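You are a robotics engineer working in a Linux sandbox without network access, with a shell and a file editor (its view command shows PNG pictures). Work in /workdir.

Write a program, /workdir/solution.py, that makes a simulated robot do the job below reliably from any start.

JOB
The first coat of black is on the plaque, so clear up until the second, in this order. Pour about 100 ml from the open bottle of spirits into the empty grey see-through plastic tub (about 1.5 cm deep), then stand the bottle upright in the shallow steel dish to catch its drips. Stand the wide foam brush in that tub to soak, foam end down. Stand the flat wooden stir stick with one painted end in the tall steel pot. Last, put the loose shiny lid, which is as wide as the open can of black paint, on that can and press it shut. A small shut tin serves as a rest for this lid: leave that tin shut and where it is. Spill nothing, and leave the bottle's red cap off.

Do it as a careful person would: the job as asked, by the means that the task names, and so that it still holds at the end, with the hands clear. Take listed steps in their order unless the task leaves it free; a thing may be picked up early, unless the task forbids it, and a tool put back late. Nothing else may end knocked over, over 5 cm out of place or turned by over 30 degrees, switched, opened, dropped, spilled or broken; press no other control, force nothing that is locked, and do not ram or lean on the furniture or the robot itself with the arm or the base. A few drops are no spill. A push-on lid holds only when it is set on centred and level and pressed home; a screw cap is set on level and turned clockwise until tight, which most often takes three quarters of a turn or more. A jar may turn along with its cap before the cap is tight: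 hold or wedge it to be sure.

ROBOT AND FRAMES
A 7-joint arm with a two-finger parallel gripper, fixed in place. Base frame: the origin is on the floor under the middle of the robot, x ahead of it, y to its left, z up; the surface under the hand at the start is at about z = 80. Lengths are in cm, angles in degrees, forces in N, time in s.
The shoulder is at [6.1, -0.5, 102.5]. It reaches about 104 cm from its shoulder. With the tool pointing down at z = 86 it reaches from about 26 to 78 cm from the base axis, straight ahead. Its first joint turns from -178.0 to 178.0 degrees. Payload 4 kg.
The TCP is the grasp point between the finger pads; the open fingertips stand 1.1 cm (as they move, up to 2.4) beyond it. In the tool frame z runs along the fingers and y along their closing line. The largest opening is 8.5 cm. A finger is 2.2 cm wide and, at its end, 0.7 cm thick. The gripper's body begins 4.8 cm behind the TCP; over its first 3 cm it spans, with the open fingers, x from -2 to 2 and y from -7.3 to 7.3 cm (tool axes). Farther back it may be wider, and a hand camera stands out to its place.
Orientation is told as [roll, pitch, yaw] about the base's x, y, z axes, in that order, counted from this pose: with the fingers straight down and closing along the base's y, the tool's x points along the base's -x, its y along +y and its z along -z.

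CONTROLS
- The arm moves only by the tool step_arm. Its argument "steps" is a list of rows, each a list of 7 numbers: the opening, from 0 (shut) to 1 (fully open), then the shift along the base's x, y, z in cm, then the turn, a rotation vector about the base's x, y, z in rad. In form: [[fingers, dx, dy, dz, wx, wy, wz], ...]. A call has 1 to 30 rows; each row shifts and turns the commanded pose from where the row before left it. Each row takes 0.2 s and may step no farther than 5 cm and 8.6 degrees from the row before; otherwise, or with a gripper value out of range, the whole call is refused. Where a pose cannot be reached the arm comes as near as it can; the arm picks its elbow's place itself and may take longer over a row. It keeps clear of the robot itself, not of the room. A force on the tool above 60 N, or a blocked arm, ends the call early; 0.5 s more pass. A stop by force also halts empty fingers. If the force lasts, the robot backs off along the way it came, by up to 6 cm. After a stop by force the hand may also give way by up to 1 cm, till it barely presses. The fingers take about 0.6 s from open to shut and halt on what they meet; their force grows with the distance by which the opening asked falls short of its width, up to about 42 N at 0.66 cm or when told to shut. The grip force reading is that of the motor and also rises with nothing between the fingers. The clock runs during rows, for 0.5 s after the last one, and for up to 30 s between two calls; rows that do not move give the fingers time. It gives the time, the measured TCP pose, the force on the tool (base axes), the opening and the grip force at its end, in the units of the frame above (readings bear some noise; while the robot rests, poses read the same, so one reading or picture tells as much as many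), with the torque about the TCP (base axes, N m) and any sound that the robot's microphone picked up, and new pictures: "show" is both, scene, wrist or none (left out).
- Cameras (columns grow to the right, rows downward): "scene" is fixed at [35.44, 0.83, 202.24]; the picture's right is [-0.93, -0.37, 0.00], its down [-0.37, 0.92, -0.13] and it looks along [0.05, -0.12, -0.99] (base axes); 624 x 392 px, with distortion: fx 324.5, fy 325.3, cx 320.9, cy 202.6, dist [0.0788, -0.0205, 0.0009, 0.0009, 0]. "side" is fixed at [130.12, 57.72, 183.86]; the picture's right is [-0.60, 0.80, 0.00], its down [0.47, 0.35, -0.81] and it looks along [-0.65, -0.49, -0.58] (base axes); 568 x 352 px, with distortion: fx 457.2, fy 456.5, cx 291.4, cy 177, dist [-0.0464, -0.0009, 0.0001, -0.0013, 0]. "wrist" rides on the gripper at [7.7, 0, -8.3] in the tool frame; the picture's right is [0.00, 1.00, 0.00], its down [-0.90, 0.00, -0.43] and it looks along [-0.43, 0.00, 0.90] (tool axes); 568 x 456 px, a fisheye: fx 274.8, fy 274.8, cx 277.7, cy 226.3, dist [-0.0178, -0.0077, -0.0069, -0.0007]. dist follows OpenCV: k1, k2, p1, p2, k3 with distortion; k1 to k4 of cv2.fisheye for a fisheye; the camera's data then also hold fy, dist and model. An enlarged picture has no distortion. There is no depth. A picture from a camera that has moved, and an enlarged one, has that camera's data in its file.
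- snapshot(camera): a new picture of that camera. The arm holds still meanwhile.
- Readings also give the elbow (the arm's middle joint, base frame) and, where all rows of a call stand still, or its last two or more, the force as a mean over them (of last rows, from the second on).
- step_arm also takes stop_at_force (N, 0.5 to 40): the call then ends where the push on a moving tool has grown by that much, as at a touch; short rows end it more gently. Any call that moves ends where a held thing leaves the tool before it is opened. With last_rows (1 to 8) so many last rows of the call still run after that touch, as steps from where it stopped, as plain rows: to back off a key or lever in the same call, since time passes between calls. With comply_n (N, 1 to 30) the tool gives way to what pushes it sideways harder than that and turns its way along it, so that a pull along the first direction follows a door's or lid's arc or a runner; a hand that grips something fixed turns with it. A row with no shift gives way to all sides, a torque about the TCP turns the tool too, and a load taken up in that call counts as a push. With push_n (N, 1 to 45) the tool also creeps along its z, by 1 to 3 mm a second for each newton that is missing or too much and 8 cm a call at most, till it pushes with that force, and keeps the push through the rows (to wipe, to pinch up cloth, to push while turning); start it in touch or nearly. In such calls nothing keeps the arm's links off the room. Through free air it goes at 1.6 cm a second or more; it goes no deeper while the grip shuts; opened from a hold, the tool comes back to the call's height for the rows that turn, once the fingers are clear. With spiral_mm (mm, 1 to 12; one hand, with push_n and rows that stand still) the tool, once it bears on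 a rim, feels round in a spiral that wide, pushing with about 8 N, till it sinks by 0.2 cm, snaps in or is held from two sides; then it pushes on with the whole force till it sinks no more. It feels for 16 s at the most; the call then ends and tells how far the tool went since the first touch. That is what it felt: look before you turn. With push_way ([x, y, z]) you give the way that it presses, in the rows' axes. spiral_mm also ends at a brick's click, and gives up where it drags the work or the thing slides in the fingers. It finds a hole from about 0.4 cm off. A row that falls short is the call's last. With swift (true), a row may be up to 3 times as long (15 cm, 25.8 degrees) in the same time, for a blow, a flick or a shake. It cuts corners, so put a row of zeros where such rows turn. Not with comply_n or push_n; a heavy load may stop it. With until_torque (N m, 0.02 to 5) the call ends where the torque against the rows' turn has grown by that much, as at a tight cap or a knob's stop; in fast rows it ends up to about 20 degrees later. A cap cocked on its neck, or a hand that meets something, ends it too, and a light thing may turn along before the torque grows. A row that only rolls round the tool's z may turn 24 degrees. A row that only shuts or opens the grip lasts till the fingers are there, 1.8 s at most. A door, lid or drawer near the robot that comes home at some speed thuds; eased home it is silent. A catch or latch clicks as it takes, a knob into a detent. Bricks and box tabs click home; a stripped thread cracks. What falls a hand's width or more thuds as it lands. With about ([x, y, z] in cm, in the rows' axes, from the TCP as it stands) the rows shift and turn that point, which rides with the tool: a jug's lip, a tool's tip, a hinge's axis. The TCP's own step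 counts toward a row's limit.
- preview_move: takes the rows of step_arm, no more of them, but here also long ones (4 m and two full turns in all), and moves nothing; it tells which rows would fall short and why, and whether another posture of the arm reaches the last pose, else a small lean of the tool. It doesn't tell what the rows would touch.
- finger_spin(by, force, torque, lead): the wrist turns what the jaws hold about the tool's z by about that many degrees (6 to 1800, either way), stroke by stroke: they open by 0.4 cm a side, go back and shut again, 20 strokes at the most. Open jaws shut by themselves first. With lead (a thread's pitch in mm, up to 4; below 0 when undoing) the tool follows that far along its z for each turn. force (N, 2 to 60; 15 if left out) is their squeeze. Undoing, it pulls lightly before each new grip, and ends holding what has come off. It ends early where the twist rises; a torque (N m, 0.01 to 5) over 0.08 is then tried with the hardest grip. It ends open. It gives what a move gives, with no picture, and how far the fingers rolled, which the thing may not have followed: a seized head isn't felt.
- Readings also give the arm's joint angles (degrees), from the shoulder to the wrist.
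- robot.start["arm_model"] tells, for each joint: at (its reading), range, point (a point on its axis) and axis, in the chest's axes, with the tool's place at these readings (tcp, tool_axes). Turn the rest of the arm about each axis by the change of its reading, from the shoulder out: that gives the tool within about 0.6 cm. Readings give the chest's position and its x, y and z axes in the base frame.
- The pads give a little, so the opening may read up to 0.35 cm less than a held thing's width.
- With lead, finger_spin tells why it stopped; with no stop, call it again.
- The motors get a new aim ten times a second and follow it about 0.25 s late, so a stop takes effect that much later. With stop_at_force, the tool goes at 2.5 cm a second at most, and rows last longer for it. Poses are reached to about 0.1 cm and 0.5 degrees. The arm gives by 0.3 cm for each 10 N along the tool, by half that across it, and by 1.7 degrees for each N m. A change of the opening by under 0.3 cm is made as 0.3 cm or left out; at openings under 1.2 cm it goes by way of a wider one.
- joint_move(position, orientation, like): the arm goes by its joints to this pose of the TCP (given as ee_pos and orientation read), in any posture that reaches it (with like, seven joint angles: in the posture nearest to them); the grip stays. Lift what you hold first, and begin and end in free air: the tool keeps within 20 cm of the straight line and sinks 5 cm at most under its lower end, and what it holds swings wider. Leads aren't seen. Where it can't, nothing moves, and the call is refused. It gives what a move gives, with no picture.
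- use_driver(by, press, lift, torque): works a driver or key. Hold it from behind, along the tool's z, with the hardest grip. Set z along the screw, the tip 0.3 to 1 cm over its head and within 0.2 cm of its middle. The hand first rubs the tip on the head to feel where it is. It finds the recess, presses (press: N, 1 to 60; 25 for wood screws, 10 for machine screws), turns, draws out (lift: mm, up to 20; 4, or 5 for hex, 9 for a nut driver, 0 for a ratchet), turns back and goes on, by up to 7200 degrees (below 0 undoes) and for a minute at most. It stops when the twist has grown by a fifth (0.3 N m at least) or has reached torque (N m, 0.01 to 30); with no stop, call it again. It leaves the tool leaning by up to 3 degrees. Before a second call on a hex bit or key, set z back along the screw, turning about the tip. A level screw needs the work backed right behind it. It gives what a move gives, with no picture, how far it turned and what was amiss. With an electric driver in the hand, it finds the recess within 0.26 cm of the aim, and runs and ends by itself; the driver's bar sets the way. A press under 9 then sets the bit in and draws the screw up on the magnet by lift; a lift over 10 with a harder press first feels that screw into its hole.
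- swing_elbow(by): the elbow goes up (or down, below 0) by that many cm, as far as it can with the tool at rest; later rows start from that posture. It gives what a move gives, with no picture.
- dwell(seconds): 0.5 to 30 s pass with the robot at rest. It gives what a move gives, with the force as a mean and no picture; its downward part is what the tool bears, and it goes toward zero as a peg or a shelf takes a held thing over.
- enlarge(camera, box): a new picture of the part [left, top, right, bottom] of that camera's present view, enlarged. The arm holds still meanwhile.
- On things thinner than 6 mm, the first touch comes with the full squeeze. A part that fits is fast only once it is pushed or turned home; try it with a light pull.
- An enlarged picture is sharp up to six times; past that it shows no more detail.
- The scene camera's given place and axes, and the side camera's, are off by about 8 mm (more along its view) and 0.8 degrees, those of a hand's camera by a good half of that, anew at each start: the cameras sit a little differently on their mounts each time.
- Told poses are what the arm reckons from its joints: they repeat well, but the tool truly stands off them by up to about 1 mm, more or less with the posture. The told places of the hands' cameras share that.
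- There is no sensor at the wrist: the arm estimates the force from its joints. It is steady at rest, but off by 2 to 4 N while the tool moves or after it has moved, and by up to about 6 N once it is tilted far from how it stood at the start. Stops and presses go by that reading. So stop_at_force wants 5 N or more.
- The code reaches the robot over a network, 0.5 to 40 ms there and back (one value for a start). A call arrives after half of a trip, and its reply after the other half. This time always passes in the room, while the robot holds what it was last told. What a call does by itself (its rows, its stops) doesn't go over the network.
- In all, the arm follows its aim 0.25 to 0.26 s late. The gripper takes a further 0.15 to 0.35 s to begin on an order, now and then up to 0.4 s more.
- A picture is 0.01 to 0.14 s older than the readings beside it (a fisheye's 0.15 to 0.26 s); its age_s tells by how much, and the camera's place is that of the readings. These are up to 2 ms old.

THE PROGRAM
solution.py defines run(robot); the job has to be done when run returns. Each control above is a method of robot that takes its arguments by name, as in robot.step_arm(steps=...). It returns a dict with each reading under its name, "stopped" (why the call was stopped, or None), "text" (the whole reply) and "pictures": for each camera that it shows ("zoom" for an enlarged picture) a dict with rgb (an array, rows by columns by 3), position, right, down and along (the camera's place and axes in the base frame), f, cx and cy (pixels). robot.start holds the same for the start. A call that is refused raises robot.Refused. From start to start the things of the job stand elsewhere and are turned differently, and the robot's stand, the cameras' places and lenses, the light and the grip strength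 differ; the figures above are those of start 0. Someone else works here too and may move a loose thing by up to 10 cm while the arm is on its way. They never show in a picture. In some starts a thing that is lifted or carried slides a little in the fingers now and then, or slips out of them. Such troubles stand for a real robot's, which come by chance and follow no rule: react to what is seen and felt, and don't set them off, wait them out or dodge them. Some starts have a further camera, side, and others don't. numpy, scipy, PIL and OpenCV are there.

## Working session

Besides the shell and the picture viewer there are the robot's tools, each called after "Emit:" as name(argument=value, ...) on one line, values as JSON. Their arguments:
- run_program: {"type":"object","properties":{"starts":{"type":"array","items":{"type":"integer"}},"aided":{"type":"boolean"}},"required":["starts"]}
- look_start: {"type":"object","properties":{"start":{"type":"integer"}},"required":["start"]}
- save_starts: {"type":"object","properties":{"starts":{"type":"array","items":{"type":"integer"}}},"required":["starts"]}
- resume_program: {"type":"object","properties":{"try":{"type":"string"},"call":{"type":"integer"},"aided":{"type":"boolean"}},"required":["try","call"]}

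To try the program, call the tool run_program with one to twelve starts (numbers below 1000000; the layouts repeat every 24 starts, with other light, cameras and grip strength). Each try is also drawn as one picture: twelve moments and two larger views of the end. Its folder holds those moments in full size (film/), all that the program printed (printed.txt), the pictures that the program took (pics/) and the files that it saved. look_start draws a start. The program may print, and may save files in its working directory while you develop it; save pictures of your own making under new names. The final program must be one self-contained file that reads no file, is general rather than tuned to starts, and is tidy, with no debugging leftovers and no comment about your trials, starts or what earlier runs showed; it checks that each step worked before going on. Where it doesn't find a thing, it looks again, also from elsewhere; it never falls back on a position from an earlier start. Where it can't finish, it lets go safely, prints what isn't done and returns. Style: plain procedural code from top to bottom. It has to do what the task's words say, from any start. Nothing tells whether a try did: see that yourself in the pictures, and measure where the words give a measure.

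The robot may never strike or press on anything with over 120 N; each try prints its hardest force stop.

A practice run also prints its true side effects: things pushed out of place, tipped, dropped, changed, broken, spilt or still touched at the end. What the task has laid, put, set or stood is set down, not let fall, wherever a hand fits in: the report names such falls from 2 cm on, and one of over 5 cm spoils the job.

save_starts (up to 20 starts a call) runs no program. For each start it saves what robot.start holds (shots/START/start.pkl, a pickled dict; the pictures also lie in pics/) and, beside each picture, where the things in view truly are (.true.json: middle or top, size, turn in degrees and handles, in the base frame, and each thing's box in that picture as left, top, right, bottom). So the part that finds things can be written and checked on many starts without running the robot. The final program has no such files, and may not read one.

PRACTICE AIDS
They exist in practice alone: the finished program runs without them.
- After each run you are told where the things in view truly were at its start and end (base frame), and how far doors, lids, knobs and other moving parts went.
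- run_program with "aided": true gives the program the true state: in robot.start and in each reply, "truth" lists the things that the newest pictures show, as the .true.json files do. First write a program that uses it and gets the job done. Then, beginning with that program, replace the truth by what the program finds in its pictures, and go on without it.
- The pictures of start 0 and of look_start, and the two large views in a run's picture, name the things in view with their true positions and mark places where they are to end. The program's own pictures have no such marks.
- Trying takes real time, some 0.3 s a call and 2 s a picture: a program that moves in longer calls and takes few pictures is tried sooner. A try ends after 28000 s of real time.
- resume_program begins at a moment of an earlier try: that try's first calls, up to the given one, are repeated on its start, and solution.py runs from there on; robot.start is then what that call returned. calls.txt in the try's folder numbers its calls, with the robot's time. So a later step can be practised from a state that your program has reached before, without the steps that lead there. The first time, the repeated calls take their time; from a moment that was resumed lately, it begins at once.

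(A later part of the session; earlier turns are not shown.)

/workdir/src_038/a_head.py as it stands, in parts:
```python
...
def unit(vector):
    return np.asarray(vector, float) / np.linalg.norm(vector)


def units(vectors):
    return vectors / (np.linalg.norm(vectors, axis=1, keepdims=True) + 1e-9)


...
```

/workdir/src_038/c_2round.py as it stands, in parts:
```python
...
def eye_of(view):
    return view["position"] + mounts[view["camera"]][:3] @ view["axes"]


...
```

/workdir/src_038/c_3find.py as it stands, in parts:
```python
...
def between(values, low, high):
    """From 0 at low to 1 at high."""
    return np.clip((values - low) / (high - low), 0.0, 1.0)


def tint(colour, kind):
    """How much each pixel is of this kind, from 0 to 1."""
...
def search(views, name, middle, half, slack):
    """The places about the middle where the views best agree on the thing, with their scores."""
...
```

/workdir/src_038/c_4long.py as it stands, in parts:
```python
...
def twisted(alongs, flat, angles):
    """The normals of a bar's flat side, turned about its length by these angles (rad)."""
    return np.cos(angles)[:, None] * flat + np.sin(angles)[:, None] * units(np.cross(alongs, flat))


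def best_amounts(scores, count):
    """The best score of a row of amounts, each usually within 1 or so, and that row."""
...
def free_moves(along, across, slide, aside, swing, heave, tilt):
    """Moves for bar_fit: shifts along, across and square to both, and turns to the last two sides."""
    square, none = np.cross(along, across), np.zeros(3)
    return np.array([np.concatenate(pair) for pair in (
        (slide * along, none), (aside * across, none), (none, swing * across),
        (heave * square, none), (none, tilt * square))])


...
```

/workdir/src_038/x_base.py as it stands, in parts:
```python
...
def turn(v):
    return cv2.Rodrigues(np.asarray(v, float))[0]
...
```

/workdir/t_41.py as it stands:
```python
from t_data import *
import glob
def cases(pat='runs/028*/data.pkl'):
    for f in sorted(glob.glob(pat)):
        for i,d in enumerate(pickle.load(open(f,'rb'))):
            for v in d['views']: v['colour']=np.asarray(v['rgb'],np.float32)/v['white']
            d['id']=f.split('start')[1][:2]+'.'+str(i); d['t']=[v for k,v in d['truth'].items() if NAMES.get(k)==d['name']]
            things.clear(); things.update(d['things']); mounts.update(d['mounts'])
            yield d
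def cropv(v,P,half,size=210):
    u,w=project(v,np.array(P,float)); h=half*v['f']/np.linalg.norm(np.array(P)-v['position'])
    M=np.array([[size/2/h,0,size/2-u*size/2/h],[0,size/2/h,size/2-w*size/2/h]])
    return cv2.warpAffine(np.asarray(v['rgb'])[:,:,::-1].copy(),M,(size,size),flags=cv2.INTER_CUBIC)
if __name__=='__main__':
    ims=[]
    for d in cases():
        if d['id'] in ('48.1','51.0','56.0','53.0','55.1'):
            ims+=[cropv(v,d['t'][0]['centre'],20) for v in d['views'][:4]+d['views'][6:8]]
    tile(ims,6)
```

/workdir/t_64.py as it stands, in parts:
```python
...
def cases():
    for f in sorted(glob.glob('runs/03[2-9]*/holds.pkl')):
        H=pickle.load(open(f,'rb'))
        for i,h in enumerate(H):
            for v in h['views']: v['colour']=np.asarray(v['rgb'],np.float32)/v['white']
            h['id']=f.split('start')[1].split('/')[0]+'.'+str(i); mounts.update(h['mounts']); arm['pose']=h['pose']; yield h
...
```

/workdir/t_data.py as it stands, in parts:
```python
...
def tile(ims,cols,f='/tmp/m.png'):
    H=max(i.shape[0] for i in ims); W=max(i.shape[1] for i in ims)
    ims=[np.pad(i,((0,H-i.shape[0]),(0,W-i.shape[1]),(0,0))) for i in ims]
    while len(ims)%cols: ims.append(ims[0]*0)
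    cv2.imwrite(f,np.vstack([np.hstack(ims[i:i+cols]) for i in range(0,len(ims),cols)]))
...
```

View /tmp/m.png

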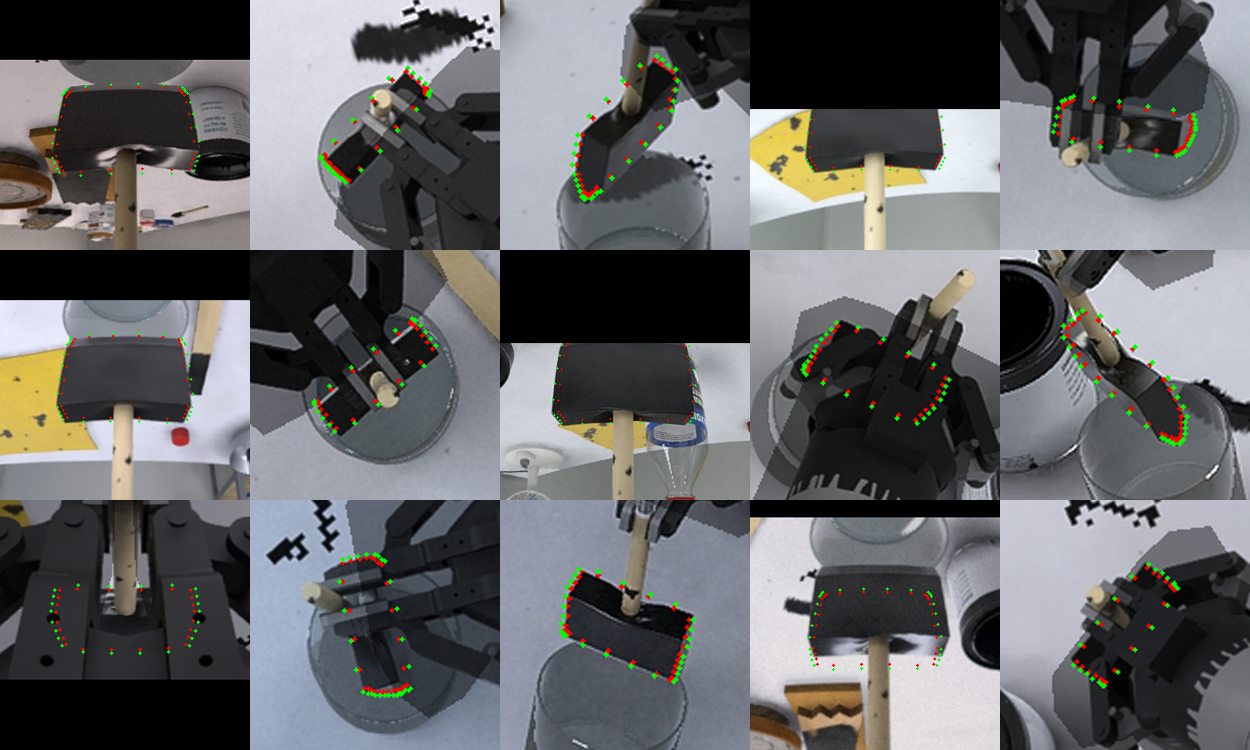

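```bash
cd /workdir && d=runs/037_start167; grep -n "" $d/out.txt | sed -n '/done stand the bottle/,$p' | cut -c1-200 | head -60; awk '$1>=160 && $1<=215 || /^#/' $d/spy.txt | sed -n '/^160 /,/^215 /p' | grep -v snapshot | cut -c1-170 | head -70; ls $d/pics | tr '\n' ' ' | cut -c1-2500
```

```text
71:done stand the bottle in the dish 186.7
72:plan take the brush 10.1 idx 0 10.0s
73:in hand brush 1 [0.96 0.96] [ 2.63 -0.04  4.02] [0.84 0.   0.55] [3.11 0.11 3.91] [ 0.85 -0.02  0.53] [array([ 2.79, -0.07,  4.24]), array([ 9.78, -0.24,  8.76])]
74:plan stand the brush 8.3 idx 318 0.7s
75:plan look from nearby 2.7 idx 46 0.1s
76:peeked [ 49.77 -35.11  84.75]
77:in hand brush 2 [0.48 0.49] [ 2.63 -0.04  4.02] [0.84 0.   0.55] [2.79 0.08 4.09] [ 0.84 -0.02  0.55] [array([ 2.62, -0.08,  4.87]), array([ 8.32, -0.14, 10.94])]
78:lowered brush 7.3
79:Trying to stand the brush in the tub: the brush does not go down into the tub.
80:plan stand the brush 6.0 idx 337 0.8s
81:plan look from nearby 2.8 idx 84 0.1s
82:peeked [ 49.78 -35.1   84.75]
83:Trying to stand the brush in the tub: the tub is not to be seen.
84:plan stand the brush 9.2 idx 75 0.9s
85:plan look from nearby 2.9 idx 46 0.1s
86:peeked [ 49.78 -35.1   84.75]
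87:Trying to stand the brush in the tub: the tub is not to be seen.
88:plan stand the brush 7.0 idx 66 1.0s
89:plan look from nearby 2.8 idx 46 0.1s
90:peeked [ 49.78 -35.1   84.75]
91:Trying to stand the brush in the tub: the tub is not to be seen.
92:plan stand the brush 7.0 idx 66 0.8s
93:plan look from nearby 2.8 idx 46 0.1s
94:peeked [ 49.78 -35.1   84.75]
95:plan stand the brush 5.5 idx 66 1.0s
96:plan look from nearby 2.8 idx 46 0.1s
97:peeked [ 54.1  -27.25  84.75]
98:in hand brush 2 [0.62 0.94] [ 2.63 -0.04  4.02] [0.84 0.   0.55] [ 1.83 -0.08  4.51] [ 0.69 -0.01  0.72] [array([1.74, 0.  , 5.58]), array([ 4.61,  0.26, 13.56])]
99:lowered brush 7.6
100:Trying to stand the brush in the tub: the brush does not go down into the tub.
101:plan stand the brush 2.2 idx 49 0.4s
102:in hand brush 2 [0.81 0.9 ] [ 1.83 -0.08  4.51] [ 0.69 -0.01  0.72] [1.17 0.07 4.06] [0.68 0.01 0.73] [array([1.53, 0.06, 5.71]), array([ 4.27,  1.  , 13.56])]
103:lowered brush 8.46
104:Trying to stand the brush in the tub: the brush does not go down into the tub.
105:plan stand the brush 2.1 idx 45 0.5s
106:in hand brush 2 [0.81 0.9 ] [1.17 0.07 4.06] [0.68 0.01 0.73] [1.18 0.08 4.16] [0.67 0.   0.74] [array([1.53, 0.1 , 5.72]), array([ 4.38,  1.07, 13.56])]
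107:lowered brush 8.33
108:Trying to stand the brush in the tub: the brush does not go down into the tub.
109:plan stand the brush 2.3 idx 45 0.5s
110:in hand brush 2 [0.82 0.88] [1.18 0.08 4.16] [0.67 0.   0.74] [0.97 0.08 4.09] [ 0.67 -0.    0.74] [array([1.43, 0.07, 5.68]), array([ 3.9 ,  1.1 , 13.73])]
111:lowered brush 8.41
112:Trying to stand the brush in the tub: the brush does not go down into the tub.
113:plan stand the brush 2.4 idx 49 0.5s
114:in hand brush 2 [0.82 0.87] [0.97 0.08 4.09] [ 0.67 -0.    0.74] [0.75 0.06 4.26] [0.64 0.   0.77] [array([1.3 , 0.07, 5.81]), array([ 3.41,  1.12, 13.85])]
115:lowered brush 8.43
116:Trying to stand the brush in the tub: the brush does not go down into the tub.
117:plan stand the brush 2.4 idx 45 0.4s
118:in hand brush 2 [0.83 0.9 ] [0.75 0.06 4.26] [0.64 0.   0.77] [0.67 0.03 4.27] [0.64 0.01 0.77] [array([1.22, 0.08, 5.8 ]), array([ 3.32,  1.08, 13.85])]
119:lowered brush 8.36
120:Trying to stand the brush in the tub: the brush does not go down into the tub.
121:plan rise 1.5 idx 0 0.0s
122:Not done: stand the brush in the tub; stand the stick in the pot; shut the can.
160 step_arm t=230.4 p=[27.42, -49.26, 82.63] o=[-0.1, 34.9, -163.4] F=[1.04, -0.44, 1.51] gap=1.13 g=25.3 q=[-87, 50, -3, 85, -38, 60, 125]  
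161 step_arm t=232.5 p=[27.41, -49.25, 96.77] o=[0.1, 35.0, -162.9] F=[-0.1, 0.9, -1.7] gap=1.09 g=26.0 q=[-86, 38, -2, 77, -34, 76, 114]  
# bring ('tub',)
# plan 
163 step_arm t=237.9 p=[49.55, -35.77, 109.04] o=[-0.2, -47.8, -104.7] F=[0.8, -0.1, -0.3] gap=1.09 g=26.1 q=[-8, 30, 13, 77, 43, 75, 82]  
164 dwell t=238.9 p=[49.63, -35.78, 109.14] o=[-0.2, -47.6, -104.6] F=[0.42, -0.04, -2.36] gap=1.09 g=25.8 q=[-8, 30, 13, 76, 43, 75, 82]  
# find ('tub',)
167 dwell t=240.1 p=[49.63, -35.78, 109.14] o=[-0.2, -47.6, -104.6] F=[0.43, -0.04, -2.47] gap=1.09 g=25.4 q=[-8, 30, 13, 76, 43, 75, 82]  
# peek 
# plan 
171 joint_move t=242.0 p=[44.98, -35.06, 127.36] o=[13.7, -45.3, -114.7] F=[2.9, 1.5, -2.6] gap=1.09 g=26.2 q=[-9, 17, 13, 63, 41, 87, 95]  
172 joint_move t=247.3 p=[55.5, -29.88, 116.11] o=[45.4, 4.2, -179.1] F=[1.2, -0.6, 0.2] gap=1.09 g=26.0 q=[-4, 24, 9, 72, 41, 74, 3]  
173 joint_move t=252.6 p=[62.11, -21.16, 103.22] o=[0.2, 39.8, 106.7] F=[0.6, -1.4, 1.2] gap=1.09 g=26.0 q=[-1, 30, 3, 81, 42, 61, -89]  
174 dwell t=253.7 p=[62.11, -21.16, 103.25] o=[0.2, 39.8, 106.7] F=[0.49, -1.31, 1.26] gap=1.09 g=25.7 q=[-1, 30, 3, 81, 42, 61, -89]  
177 step_arm t=260.6 p=[51.09, -31.39, 109.09] o=[30.0, -32.5, -150.4] F=[2.8, 0.4, -2.4] gap=1.09 g=25.8 q=[-20, 30, -13, 74, 50, 84, 38]  
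178 step_arm t=262.9 p=[49.65, -35.65, 109.12] o=[0.2, -47.6, -105.4] F=[1.0, 0.6, -3.0] gap=1.09 g=25.3 q=[-25, 32, -17, 75, 56, 84, 74]  
180 step_arm t=264.2 p=[49.65, -35.64, 109.13] o=[0.2, -47.6, -105.5] F=[0.9, 0.6, -2.9] gap=1.09 g=25.6 q=[-25, 32, -17, 75, 56, 84, 74]  
181 step_arm t=265.8 p=[49.61, -35.69, 107.6] o=[0.2, -47.6, -105.5] F=[0.6, -0.2, -2.3] gap=1.09 g=26.0 q=[-25, 32, -16, 77, 57, 83, 72] stopped in row 5: the force on t
182 step_arm t=267.6 p=[49.56, -35.68, 105.23] o=[0.1, -47.6, -105.0] F=[2.9, -0.7, -1.6] gap=1.09 g=25.7 q=[-25, 33, -16, 80, 58, 80, 69] stopped in row 7: the force on 
183 step_arm t=269.1 p=[49.67, -35.72, 103.9] o=[0.2, -47.6, -105.0] F=[-0.5, 0.5, 0.1] gap=1.09 g=26.4 q=[-25, 34, -16, 81, 58, 79, 67] stopped in row 5: the force on th
184 step_arm t=270.4 p=[49.59, -35.72, 109.1] o=[0.0, -47.9, -105.1] F=[2.8, 1.1, -2.8] gap=1.09 g=25.4 q=[-24, 32, -16, 76, 56, 84, 74]  
# recover 
185 dwell t=271.4 p=[49.59, -35.71, 109.08] o=[-0.1, -48.0, -105.1] F=[1.07, 1.19, -2.23] gap=1.09 g=25.2 q=[-24, 32, -16, 76, 56, 84, 74]  
# stand_long ('brush',)
# bring ('tub',)
# plan 
186 step_arm t=273.4 p=[49.83, -35.68, 109.11] o=[-0.1, -47.5, -90.0] F=[0.5, -1.1, -3.1] gap=1.09 g=25.8 q=[-29, 24, -19, 88, 59, 70, 80]  
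187 dwell t=274.4 p=[49.87, -35.68, 109.11] o=[-0.1, -47.4, -90.0] F=[1.9, 1.43, -1.41] gap=1.09 g=26.4 q=[-29, 24, -19, 87, 59, 70, 80]  
# find ('tub',)
190 dwell t=275.6 p=[49.84, -35.68, 109.12] o=[-0.1, -47.4, -90.0] F=[1.45, 1.26, -2.18] gap=1.09 g=25.8 q=[-29, 24, -19, 87, 59, 70, 80]  
# peek 
# plan 
194 joint_move t=277.7 p=[47.78, -34.46, 129.33] o=[17.0, -51.0, -103.4] F=[3.2, 1.5, -1.4] gap=1.09 g=25.7 q=[-28, 12, -18, 70, 54, 80, 95]  
195 joint_move t=280.8 p=[41.06, -38.57, 118.22] o=[20.1, -4.0, -136.7] F=[2.7, 0.7, -1.7] gap=1.09 g=25.3 q=[-51, 14, -9, 68, 7, 77, 87]  
196 joint_move t=284.0 p=[38.02, -47.57, 124.77] o=[16.0, 43.0, -173.1] F=[0.7, 2.4, -2.2] gap=1.09 g=25.9 q=[-75, 16, 0, 67, -40, 74, 80]  
197 joint_move t=285.4 p=[38.83, -50.14, 103.22] o=[0.0, 40.2, 176.3] F=[0.9, 1.1, 1.5] gap=1.09 g=26.3 q=[-76, 31, -1, 82, -44, 61, 91]  
198 dwell t=286.4 p=[38.83, -50.13, 103.29] o=[0.0, 40.1, 176.4] F=[-0.1, 0.92, 1.51] gap=1.09 g=25.8 q=[-76, 31, -1, 81, -44, 62, 91]  
# recover 
201 dwell t=287.6 p=[38.83, -50.13, 103.25] o=[0.0, 40.1, 176.4] F=[-0.07, 1.39, 1.38] gap=1.09 g=25.6 q=[-76, 31, -1, 81, -44, 61, 91]  
# stand_long ('brush',)
# bring ('tub',)
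# plan 
202 step_arm t=293.9 p=[52.02, -31.31, 108.58] o=[0.6, -65.6, -120.4] F=[0.3, -0.5, -2.4] gap=1.09 g=25.6 q=[3, 47, 22, 62, 46, 94, 69]  
203 dwell t=294.9 p=[52.1, -31.26, 108.46] o=[0.5, -65.9, -120.3] F=[0.66, 0.13, -3.07] gap=1.09 g=25.6 q=[3, 48, 22, 62, 46, 94, 69]  
# find ('tub',)
206 dwell t=296.1 p=[52.08, -31.27, 108.47] o=[0.6, -66.0, -120.3] F=[-0.61, -1.13, -3.28] gap=1.09 g=26.1 q=[3, 48, 22, 62, 46, 94, 69]  
# peek 
# plan 
210 joint_move t=298.3 p=[43.54, -31.62, 128.41] o=[17.2, -56.2, -136.6] F=[0.9, 0.0, -3.5] gap=1.09 g=25.5 q=[3, 27, 24, 56, 48, 103, 82]  
211 joint_move t=303.3 p=[54.51, -29.86, 116.33] o=[51.4, 1.8, 172.8] F=[2.9, 1.5, -0.6] gap=1.13 g=25.3 q=[1, 28, 13, 69, 46, 81, -4]  
212 joint_move t=308.3 p=[62.16, -21.38, 103.33] o=[-0.1, 40.1, 106.4] F=[-0.3, 0.2, 2.1] gap=1.09 g=25.8 q=[-1, 30, 2, 82, 43, 60, -90]  
213 dwell t=309.3 p=[62.16, -21.39, 103.4] o=[-0.2, 40.0, 106.4] F=[-0.26, 0.15, 1.98] gap=1.09 g=25.4 q=[-1, 30, 2, 81, 43, 60, -90]  
# recover 
# stand_long ('brush',)
# bring ('tub',)
# plan 
# find ('tub',)
# peek 
# plan 
# recover 
# stand_long ('brush',)
# bring ('tub',)
# plan 
# find ('tub',)
# peek 
# plan 
# plan 
# find ('tub',)
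# peek 
# plan 
000_scene.json 000_scene.png 000_side.json 000_side.png 000_wrist.json 000_wrist.png 006_wrist.json 006_wrist.png 010_wrist.json 010_wrist.png 013_wrist.json 013_wrist.png 017_wrist.json 017_wrist.png 020_wrist.json 020_wrist.png 023_scene.json 023_scene.png 026_wrist.json 026_wrist.png 027_scene.json 027_scene.png 037_wrist.json 037_wrist.png 038_scene.json 038_scene.png 042_wrist.json 042_wrist.png 043_scene.json 043_scene.png 048_wrist.json 048_wrist.png 049_scene.json 049_scene.png 052_wrist.json 052_wrist.png 053_scene.json 053_scene.png 060_wrist.json 060_wrist.png 064_wrist.json 064_wrist.png 065_scene.json 065_scene.png 069_wrist.json 069_wrist.png 070_scene.json 070_scene.png 077_wrist.json 077_wrist.png 084_wrist.json 084_wrist.png 090_wrist.json 090_wrist.png 097_wrist.json 097_wrist.png 104_wrist.json 104_wrist.png 110_wrist.json 110_wrist.png 117_wrist.json 117_wrist.png 126_wrist.json 126_wrist.png 139_wrist.json 139_wrist.png 142_wrist.json 142_wrist.png 143_scene.json 143_scene.png 144_zoom.json 144_zoom.png 147_wrist.json 147_wrist.png 148_scene.json 148_scene.png 153_wrist.json 153_wrist.png 154_scene.json 154_scene.png 161_wrist.json 161_wrist.png 162_scene.json 162_scene.png 164_wrist.json 164_wrist.png 165_scene.json 165_scene.png 174_wrist.json 174_wrist.png 175_scene.json 175_scene.png 178_wrist.json 178_wrist.png 179_scene.json 179_scene.png 185_wrist.json 185_wrist.png 189_wrist.json 189_wrist.png 190_scene.json 190_scene.png 192_wrist.json 192_wrist.png 193_scene.json 193_scene.png 194_wrist.json 194_wrist.png 200_wrist.json 200_wrist.png 201_scene.json 201_scene.png 204_zoom.json 204_zoom.png 214_wrist.json 214_wrist.png 215_scene.json 215_scene.png 217_wrist.json 217_wrist.png 218_scene.json 218_scene.png 219_wrist.json 219_wrist.png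 225_wrist.json 225_wrist.png 226_scene.json 226_scene.png 230_wrist.json 230_wrist.png 231_scene.json 231_scene.png 233_wrist.json 233_wrist.png 234_scene.json 234_scene.png 235_wrist.json 235_wrist.png 240_wrist.json 240_wrist.png 241_scene.json 241_scene.png 245_wrist.json 245_wrist.png 246_scene.json 246_scene.png 248_wrist.json 248_wrist.png 249_scene.json 249_scene.png 250_wrist.json 250_wrist.png 256_wrist.json 256_wrist.png 257_scene.json 257_scene.png 261_wrist.json 261_wrist.png 262_scene.json 262_scene.png 264_wrist.json 264_wrist.png 265_scene.json 265_scene.png 266_wrist.json 266_wrist.png 272_wrist.json 272_wrist.png 273_scene.json 273_scene.png 276_wrist.json 276_wrist.png 277_scene.js
```

```bash
cd /workdir && python - <<'E'
import cv2,numpy as np
from t_data import tile
d='runs/037_start167/pics/'
ims=[]
for n in (164,174,178,185,189,192,200,214,217,225,230,240):
    im=cv2.imread(d+f'{n}_wrist.png')[0:400,44:524]; im=cv2.resize(im,(312,260)); cv2.putText(im,str(n),(2,12),0,.5,(0,0,255)); ims.append(im)
tile(ims,4)
E
grep -n "^18[0-4] " runs/037_start167/spy.txt | cut -c100-400; grep -c . runs/037_start167/calls.txt; sed -n '178,186p' runs/037_start167/calls.txt | cut -c1-200
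```

```text
09 g=25.6 q=[-25, 32, -17, 75, 56, 84, 74]  
09 g=26.0 q=[-25, 32, -16, 77, 57, 83, 72] stopped in row 5: the force on the tool changed by as much as was asked; the commanded pose now lies on the row's line, as far along as the tool got {'stopped in row 5': "the force on the tool changed by as much as was asked; the commanded pose now lies on t
.09 g=25.7 q=[-25, 33, -16, 80, 58, 80, 69] stopped in row 7: the force on the tool changed by as much as was asked; the commanded pose now lies on the row's line, as far along as the tool got {'stopped in row 7': "the force on the tool changed by as much as was asked; the commanded pose now lies on 
9 g=26.4 q=[-25, 34, -16, 81, 58, 79, 67] stopped in row 5: the force on the tool changed by as much as was asked; the commanded pose now lies on the row's line, as far along as the tool got {'stopped in row 5': "the force on the tool changed by as much as was asked; the commanded pose now lies on th
9 g=25.4 q=[-24, 32, -16, 76, 56, 84, 74]  
326
178 262.9 s step_arm
179 262.9 s enlarge
180 264.2 s step_arm
181 265.8 s step_arm
182 267.6 s step_arm
183 269.1 s step_arm
184 270.4 s step_arm
185 271.4 s dwell
186 273.4 s step_arm
```

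View /tmp/m.png

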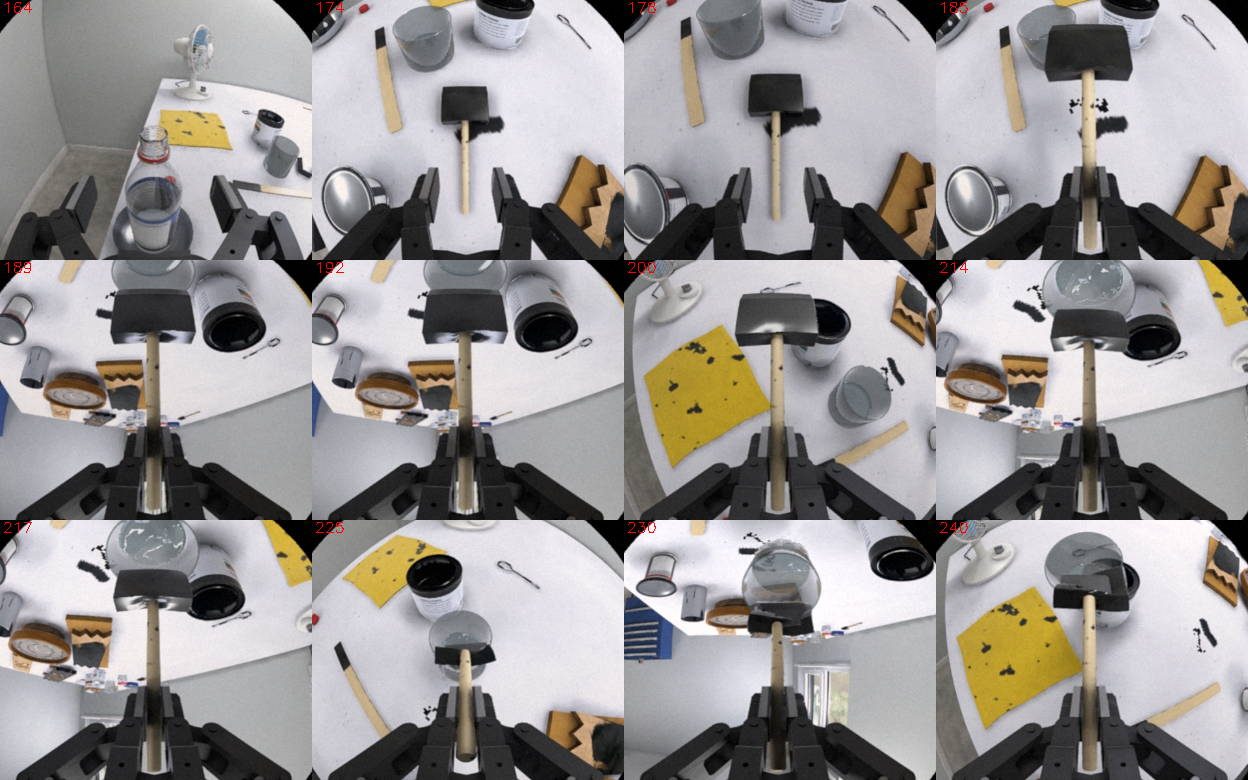

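```bash
cd /workdir && cat > t_83.py <<'E'
from t_82 import *
W=float(os.environ.get('W',1)); MODE=os.environ.get('MODE','lin')
def darkmap(c):
    g=c.max(2)
    return between(g,.5,.25) if MODE=='lin' else between(np.log(g+.02),np.log(.75),np.log(.25))
def fit2(views,name,middle,along,moves,flat,twist=0.0):
    cues=[]
    for view in views:
        ray=eye_of(view)-middle; sharp=min(view['f']/np.linalg.norm(ray),15.0)
        cues.append((partial(bar_scores,view,tint(view['colour'],'pale wood'),name),sharp*(1.01-(unit(ray)@along)**2)))
        if W: cues.append((partial(black_scores,view,darkmap(view['colour']),name),sharp*W))
    cues=[(s,w) for s,w in cues if s(middle[None],along[None],flat[None])[1]>.2]
    if not cues: return 0,middle,along
    def posed(amounts):
        changes = amounts[:, :-1] @ moves
        alongs = units(along + changes[:, 3:])
        return middle + changes[:, :3], alongs, twisted(alongs, flat, twist * amounts[:, -1])
    def scores(amounts):
        found,shown=sum(w*s(*posed(amounts)) for s,w in cues)
        return found/np.maximum(shown,.5*sum(w for _,w in cues))
    score, amounts = best_amounts(scores, len(moves) + 1)
    return score, *(part[0] for part in posed(amounts[None])[:2])
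def holdfit(views,name,held,pose,slide,swivel):
    tcp,tool=pose; middle, along = tcp + tool @ held["middle"], tool @ held["along"]
    moves = free_moves(along, tool[:, 1], slide, 0.1, 0.02, 0.1, swivel)
    moves[4, :3] = moves[4, 3:] * ((held["middle"] - [0, 0, 1.5]) @ held["along"])
    s,m,a=fit2(views,name,middle,along,moves,np.cross(along,tool[:,1]),swivel)
    return s,tool.T@(m-tcp),tool.T@a
def swivelled(held,deg,slide=0):
    R=turn([0,1,0],deg); p=np.array([0,0,1.5]); a=R@held['along']
    return {'middle':p+R@(held['middle']-p)+slide*a,'along':a}
if __name__=='__main__':
  rng=np.random.default_rng(0)
  for i,h in enumerate(cases()):
    name=h['name']; T=h['truth']; deg,sl=rng.choice([-1,1])*rng.uniform(8,20),rng.normal(0,.5)
    if name!='brush' or len(T)<2 or len(h['views'])<2 or i%2!=int(sys.argv[1]): continue
    held=h['held']['pose']; L=8.35; views=h['views'][:2]; t0=time.time()
    out=[]
    for prior in (held,swivelled(held,deg,sl)):
        F=[holdfit(views,name,prior,h['pose'],*p) for p in((.3,.015),(.8,.15))]
        out.append(f"p {np.linalg.norm(prior['middle']+L*prior['along']-T[1]):.1f} "+' '.join(f"{s:.2f}/{np.linalg.norm(m+L*a-T[1]):.1f}" for s,m,a in F))
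    print(h['id'],'foam' if held['along'][0]>0 else 'butt',' | '.join(out),f'{time.time()-t0:.0f}s',flush=True)
E
for W in 0 0.7; do (W=$W python t_83.py 0 > /tmp/a$W.0 &  W=$W python t_83.py 1 > /tmp/a$W.1; wait); done; paste <(cat /tmp/a0.[01] | sort) <(cat /tmp/a0.7.[01] | sort | cut -d' ' -f3-)
```

```text
122.1 foam p 0.8 0.64/0.7 0.68/2.2 | p 2.5 0.66/2.4 0.66/2.2 2s	p 0.8 0.55/0.7 0.56/0.7 | p 2.5 0.39/2.7 0.55/0.4 5s
129.1 foam p 0.3 0.71/0.3 0.79/0.8 | p 2.0 0.65/2.1 0.78/0.7 1s	p 0.3 0.61/0.5 0.59/0.5 | p 2.0 0.39/1.7 0.61/0.4 4s
130.1 foam p 0.4 0.83/0.5 0.86/0.9 | p 2.9 0.74/2.5 0.87/0.4 1s	p 0.4 0.76/0.3 0.77/0.2 | p 2.9 0.36/3.1 0.78/0.3 4s
131.1 foam p 0.2 0.87/0.6 0.89/2.4 | p 3.6 0.53/3.4 0.85/2.5 1s	p 0.2 0.71/0.0 0.71/0.0 | p 3.6 0.33/3.3 0.73/0.1 3s
132.1 foam p 0.4 0.90/0.9 0.89/1.1 | p 3.3 0.88/3.4 0.85/1.4 1s	p 0.4 0.73/0.2 0.74/0.2 | p 3.3 0.72/2.6 0.81/0.3 3s
133.1 foam p 0.9 0.92/1.1 0.92/1.0 | p 3.7 0.76/3.6 0.86/1.1 1s	p 0.9 0.70/0.3 0.79/0.1 | p 3.7 0.46/3.9 0.82/0.1 3s
134.1 butt p 0.0 0.66/0.4 0.65/0.6 | p 2.4 0.66/1.9 0.66/0.5 1s	p 0.0 0.52/0.4 0.54/0.2 | p 2.4 0.35/2.3 0.55/0.1 2s
135.1 butt p 0.8 0.71/0.8 0.72/1.2 | p 5.1 0.55/4.8 0.72/1.2 1s	p 0.8 0.71/0.8 0.72/1.2 | p 5.1 0.55/4.8 0.72/1.2 1s
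135.1 butt p 12.7 0.16/12.5 0.17/11.6 | p 15.3 0.15/15.3 0.23/15.3 1s	p 12.7 0.16/12.5 0.17/11.6 | p 15.3 0.15/15.3 0.23/15.3 1s
135.3 foam p 0.7 0.75/0.6 0.79/1.3 | p 2.6 0.62/2.1 0.83/0.8 1s	p 0.7 0.79/0.1 0.79/0.1 | p 2.6 0.16/2.4 0.83/0.3 4s
136.1 butt p 0.2 0.73/0.3 0.72/0.5 | p 3.5 0.52/3.8 0.62/0.3 1s	p 0.2 0.73/0.2 0.73/0.2 | p 3.5 0.16/3.8 0.63/0.2 2s
136.1 butt p 0.5 0.43/0.6 0.43/0.6 | p 2.5 0.40/2.9 0.42/0.6 1s	p 0.5 0.43/0.6 0.43/0.6 | p 2.5 0.40/2.9 0.42/0.6 1s
137.1 butt p 1.5 0.90/1.1 0.90/1.1 | p 2.4 0.61/2.1 0.69/1.1 1s	p 1.5 0.65/0.8 0.66/0.5 | p 2.4 0.31/1.7 0.59/0.5 2s
138.1 foam p 0.4 0.77/0.5 0.81/1.9 | p 3.1 0.78/3.2 0.82/2.0 1s	p 0.4 0.69/0.4 0.69/0.4 | p 3.1 0.35/3.3 0.69/0.4 4s
140.1 foam p 1.0 0.73/1.4 0.91/1.1 | p 4.0 0.65/3.3 0.65/2.5 1s	p 1.0 0.52/0.7 0.62/0.7 | p 4.0 0.36/3.6 0.54/2.2 3s
141.1 butt p 0.1 0.32/1.0 0.32/1.0 | p 4.8 0.22/4.7 0.47/0.8 1s	p 0.1 0.32/1.0 0.32/1.0 | p 4.8 0.09/4.3 0.47/2.7 2s
142.1 foam p 0.2 0.94/0.8 0.95/1.2 | p 3.5 0.76/2.8 0.90/2.3 1s	p 0.2 0.73/0.3 0.74/0.3 | p 3.5 0.27/2.5 0.72/0.3 3s
143.1 foam p 0.1 0.53/0.3 0.54/1.7 | p 2.4 0.51/2.1 0.58/2.4 1s	p 0.1 0.56/0.1 0.59/0.1 | p 2.4 0.39/1.5 0.60/0.1 3s
144.1 foam p 0.1 0.92/0.5 0.92/0.5 | p 3.6 0.69/3.3 0.96/0.5 1s	p 0.1 0.86/0.3 0.86/0.3 | p 3.6 0.43/3.1 0.88/0.3 3s
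146.1 foam p 0.3 0.52/0.9 0.52/0.8 | p 2.2 0.54/1.6 0.56/1.0 1s	p 0.3 0.48/0.1 0.47/0.2 | p 2.2 0.22/1.9 0.46/0.1 4s
147.1 foam p 0.5 0.63/0.7 0.62/0.7 | p 2.7 0.63/2.4 0.64/1.8 2s	p 0.5 0.60/0.2 0.64/1.0 | p 2.7 0.49/2.5 0.67/1.4 3s
148.1 foam p 1.1 0.51/1.0 0.51/0.5 | p 4.3 0.29/4.2 0.49/0.7 2s	p 1.1 0.37/1.1 0.51/0.3 | p 4.3 0.29/4.0 0.55/0.7 3s
149.1 foam p 0.3 0.81/0.7 0.86/2.6 | p 4.0 0.56/3.9 0.78/2.4 2s	p 0.3 0.74/0.2 0.74/0.2 | p 4.0 0.19/3.9 0.74/0.2 4s
151.1 foam p 0.2 0.94/0.6 0.94/1.2 | p 3.5 0.71/3.0 0.96/0.6 1s	p 0.2 0.85/0.2 0.85/0.2 | p 3.5 0.29/3.2 0.87/0.2 3s
153.5 foam p 0.1 0.79/0.7 0.81/0.2 | p 3.5 0.66/3.1 0.70/1.2 1s	p 0.1 0.86/0.2 0.86/0.2 | p 3.5 0.49/3.1 0.82/0.2 3s
154.3 foam p 1.0 0.81/0.9 0.81/0.8 | p 3.2 0.35/2.8 0.65/0.5 1s	p 1.0 0.66/0.3 0.79/0.4 | p 3.2 0.11/2.7 0.76/0.4 3s
157.5 foam p 0.3 0.82/0.3 0.94/1.5 | p 2.6 0.69/2.4 0.79/1.1 1s	p 0.3 0.71/0.2 0.77/0.8 | p 2.6 0.54/2.9 0.74/0.8 3s
158.4 foam p 0.9 0.82/0.7 0.93/2.2 | p 3.9 0.50/3.7 0.68/0.7 1s	p 0.9 0.63/0.5 0.68/0.3 | p 3.9 0.41/3.6 0.78/0.5 3s
159.4 butt p 0.3 0.54/0.5 0.55/0.7 | p 3.6 0.42/3.3 0.55/0.7 1s	p 0.3 0.49/0.2 0.52/0.5 | p 3.6 0.10/3.7 0.53/0.5 2s
160.5 butt p 0.1 0.58/0.7 0.77/3.8 | p 4.6 0.60/4.5 0.69/2.3 1s	p 0.1 0.50/0.4 0.48/0.6 | p 4.6 0.60/4.5 0.69/2.3 1s
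162.3 foam p 0.2 0.86/0.5 0.87/0.6 | p 3.5 0.69/3.3 0.82/1.9 1s	p 0.2 0.62/0.4 0.81/0.4 | p 3.5 0.51/3.0 0.79/0.4 3s
163.3 foam p 0.3 0.85/0.4 0.86/0.5 | p 3.0 0.62/2.0 0.85/0.4 1s	p 0.3 0.78/0.3 0.79/0.1 | p 3.0 0.47/1.3 0.79/0.1 4s
164.1 foam p 0.6 0.73/1.0 0.79/3.0 | p 3.3 0.69/3.2 0.70/3.0 1s	p 0.6 0.64/0.3 0.68/0.3 | p 3.3 0.49/3.6 0.56/0.2 3s
165.1 butt p 0.1 0.45/1.0 0.45/1.0 | p 4.5 0.20/4.6 0.60/2.5 1s	p 0.1 0.71/0.3 0.72/0.3 | p 4.5 0.09/4.3 0.67/1.1 2s
166.1 foam p 0.1 0.93/1.0 0.95/1.7 | p 2.6 0.65/2.4 0.78/0.7 1s	p 0.1 0.69/0.3 0.69/0.3 | p 2.6 0.28/2.1 0.66/0.2 3s
167.1 foam p 2.7 0.48/2.7 0.48/1.7 | p 1.3 0.44/0.6 0.49/3.4 1s	p 2.7 0.55/2.2 0.58/2.0 | p 1.3 0.20/1.7 0.58/1.9 2s
167.2 foam p 7.1 0.62/6.7 0.94/4.3 | p 9.5 0.53/8.9 0.90/4.2 1s	p 7.1 0.21/7.0 0.49/1.0 | p 9.5 0.22/9.9 0.52/2.2 3s
167.3 foam p 4.6 0.81/4.3 0.90/2.7 | p 7.7 0.48/7.0 0.82/2.7 2s	p 4.6 0.34/4.9 0.39/3.9 | p 7.7 0.23/7.1 0.47/2.5 3s
167.4 foam p 4.3 0.81/4.1 0.90/1.8 | p 7.0 0.61/6.1 0.76/4.2 1s	p 4.3 0.34/4.7 0.36/5.3 | p 7.0 0.37/7.5 0.51/1.7 3s
167.5 foam p 4.5 0.82/4.4 0.89/2.2 | p 1.5 0.64/1.8 0.82/2.0 1s	p 4.5 0.33/4.9 0.44/1.1 | p 1.5 0.31/1.2 0.42/1.2 4s
167.6 foam p 4.8 0.82/4.3 0.87/2.4 | p 2.5 0.56/2.7 0.80/2.9 2s	p 4.8 0.30/4.7 0.45/1.2 | p 2.5 0.21/2.6 0.43/1.3 4s
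167.7 foam p 4.3 0.83/4.3 0.90/2.1 | p 3.1 0.80/2.8 0.89/2.1 1s	p 4.3 0.29/3.9 0.44/1.2 | p 3.1 0.29/2.3 0.43/1.2 4s
168.1 foam p 0.1 0.90/0.2 0.92/1.0 | p 3.8 0.69/3.7 0.91/0.7 1s	p 0.1 0.77/0.1 0.78/0.2 | p 3.8 0.48/4.4 0.77/0.2 4s
170.1 foam p 0.2 0.68/0.5 0.69/0.9 | p 2.2 0.68/2.4 0.67/0.9 1s	p 0.2 0.60/0.6 0.60/0.6 | p 2.2 0.33/2.5 0.60/0.6 3s
171.1 foam p 0.1 0.59/0.3 0.60/1.4 | p 2.7 0.46/2.5 0.60/0.3 1s	p 0.1 0.60/0.1 0.60/0.1 | p 2.7 0.40/2.6 0.61/0.1 3s
172.1 foam p 0.4 0.70/0.1 0.72/1.0 | p 2.4 0.65/2.3 0.68/1.0 1s	p 0.4 0.60/0.4 0.60/0.5 | p 2.4 0.27/2.0 0.59/0.4 4s
173.1 foam p 0.1 0.87/0.5 0.88/1.0 | p 2.6 0.77/3.2 0.82/1.3 1s	p 0.1 0.78/0.2 0.78/0.2 | p 2.6 0.49/2.3 0.82/0.2 3s
174.1 butt p 1.0 0.81/1.1 0.81/1.1 | p 3.1 0.61/2.8 0.76/0.9 2s	p 1.0 0.56/0.5 0.62/0.1 | p 3.1 0.15/3.5 0.61/0.1 3s
175.1 foam p 0.5 0.92/0.9 0.92/1.0 | p 2.5 0.65/2.0 0.85/1.0 1s	p 0.5 0.73/0.2 0.73/0.2 | p 2.5 0.44/1.9 0.72/0.2 3s
176.1 foam p 0.3 0.83/0.9 0.95/2.5 | p 3.5 0.58/3.5 0.89/2.3 1s	p 0.3 0.73/0.1 0.74/0.1 | p 3.5 0.33/3.4 0.72/0.1 4s/workdir/t_82.py:17: RuntimeWarning: invalid value encountered in divide
  length/=length.sum(1,keepdims=True)
```

```bash
cd /workdir && python - <<'E'
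import glob,re
for d in sorted(glob.glob('runs/03[2367]_*')):
    try: L=open(d+'/spy.txt').read().splitlines()
    except: continue
    ctx=None; out=[]; sub=None
    for i,l in enumerate(L):
        if l.startswith('# stand_long'): ctx=l[15:20]
        if l.startswith(('# lay_lid','# press')): ctx=None
        if l.startswith(('# bring','# approach','# grasp')): sub=l[2:7]
        if ctx and sub=='bring' and 'force on the tool changed' in l:
            z=float(re.search(r'p=\[.*?, .*?, (.*?)\]',l)[1]); F=re.search(r'F=(\[.*?\])',l)[1]
            zs=[float(re.search(r'p=\[.*?, .*?, (.*?)\]',m)[1]) for m in L[i:i+4] if 'p=[' in m]
            out.append(f"{ctx} {z-min(zs):.1f}")
    low=re.findall(r'lowered (\w+) (\S+)',open(d+'/out.txt').read())
    print(d[5:],out,' '.join(a[0]+a[1]+':'+b for a,b in low))
E
```

```text
032_start122 [] br:0.61 st:0.33
032_start129 ['stick 0.0', 'stick 0.0'] br:0.5 st:0.63
032_start130 [] br:0.41 st:0.24
032_start131 [] br:0.47 st:0.32
032_start132 ['brush 8.9'] br:0.32 st:0.3
032_start133 [] br:0.49 st:0.32
032_start134 [] br:0.52 st:0.37
032_start135 [] br:0.53
032_start136 [] br:0.5
032_start137 [] br:0.51 st:0.32
032_start138 ['stick 0.0'] br:0.48 st:0.54
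032_start140 [] br:0.54 st:0.22
033_start135 [] br:0.34 br:0.5 st:0.09
033_start136 [] br:0.56 st:0.28
033_start141 [] br:0.45 st:0.25
033_start142 [] br:0.59 st:0.3
033_start143 [] br:0.49 st:0.29
033_start144 [] br:0.6 st:0.31
033_start146 [] br:0.51 st:0.35
033_start147 ['stick 0.0'] br:0.51 st:0.52
033_start148 [] br:0.45 st:0.37
033_start149 [] br:0.46 st:0.29
033_start150 [] 
033_start151 [] br:0.47 st:0.36
036_start152 [] 
036_start153 [] br:0.49 st:0.36
036_start154 [] br:0.46 st:0.37
036_start155 [] st:0.38
036_start156 [] 
036_start157 [] br:0.51 st:0.45
036_start158 [] br:0.51 st:0.36
036_start159 [] br:0.5
036_start160 [] br:0.53 st:0.25
036_start161 [] st:0.1
036_start162 [] br:0.51
036_start163 [] br:0.26 st:0.28
037_start164 [] br:0.51 st:0.3
037_start165 [] br:0.48 st:0.21
037_start166 [] br:0.49 st:0.22
037_start167 ['brush 3.7', 'brush 1.3', 'brush 0.0', 'brush 0.0', 'brush 0.0', 'brush 0.0', 'brush 0.0', 'brush 0.3', 'brush 0.0', 'brush 1.0', 'brush 0.5', 'brush 0.0', 'brush 1.8', 'brush 0.0', 'brush 0.0', 'brush 0.0', 'brush 0.0', 'brush 0.0'] br:7.3 br:7.6 br:8.46 br:8.33 br:8.41 br:8.43 br:8.36
037_start168 [] br:0.52 st:0.32
037_start170 [] br:0.45 st:0.28
037_start171 [] br:0.52 st:0.3
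037_start172 [] br:0.56 st:0.43
037_start173 [] br:0.52 st:0.32
037_start174 [] br:0.64 st:0.3
037_start175 ['stick 0.0'] br:0.52 st:0.55
037_start176 [] br:0.6 st:0.44
```

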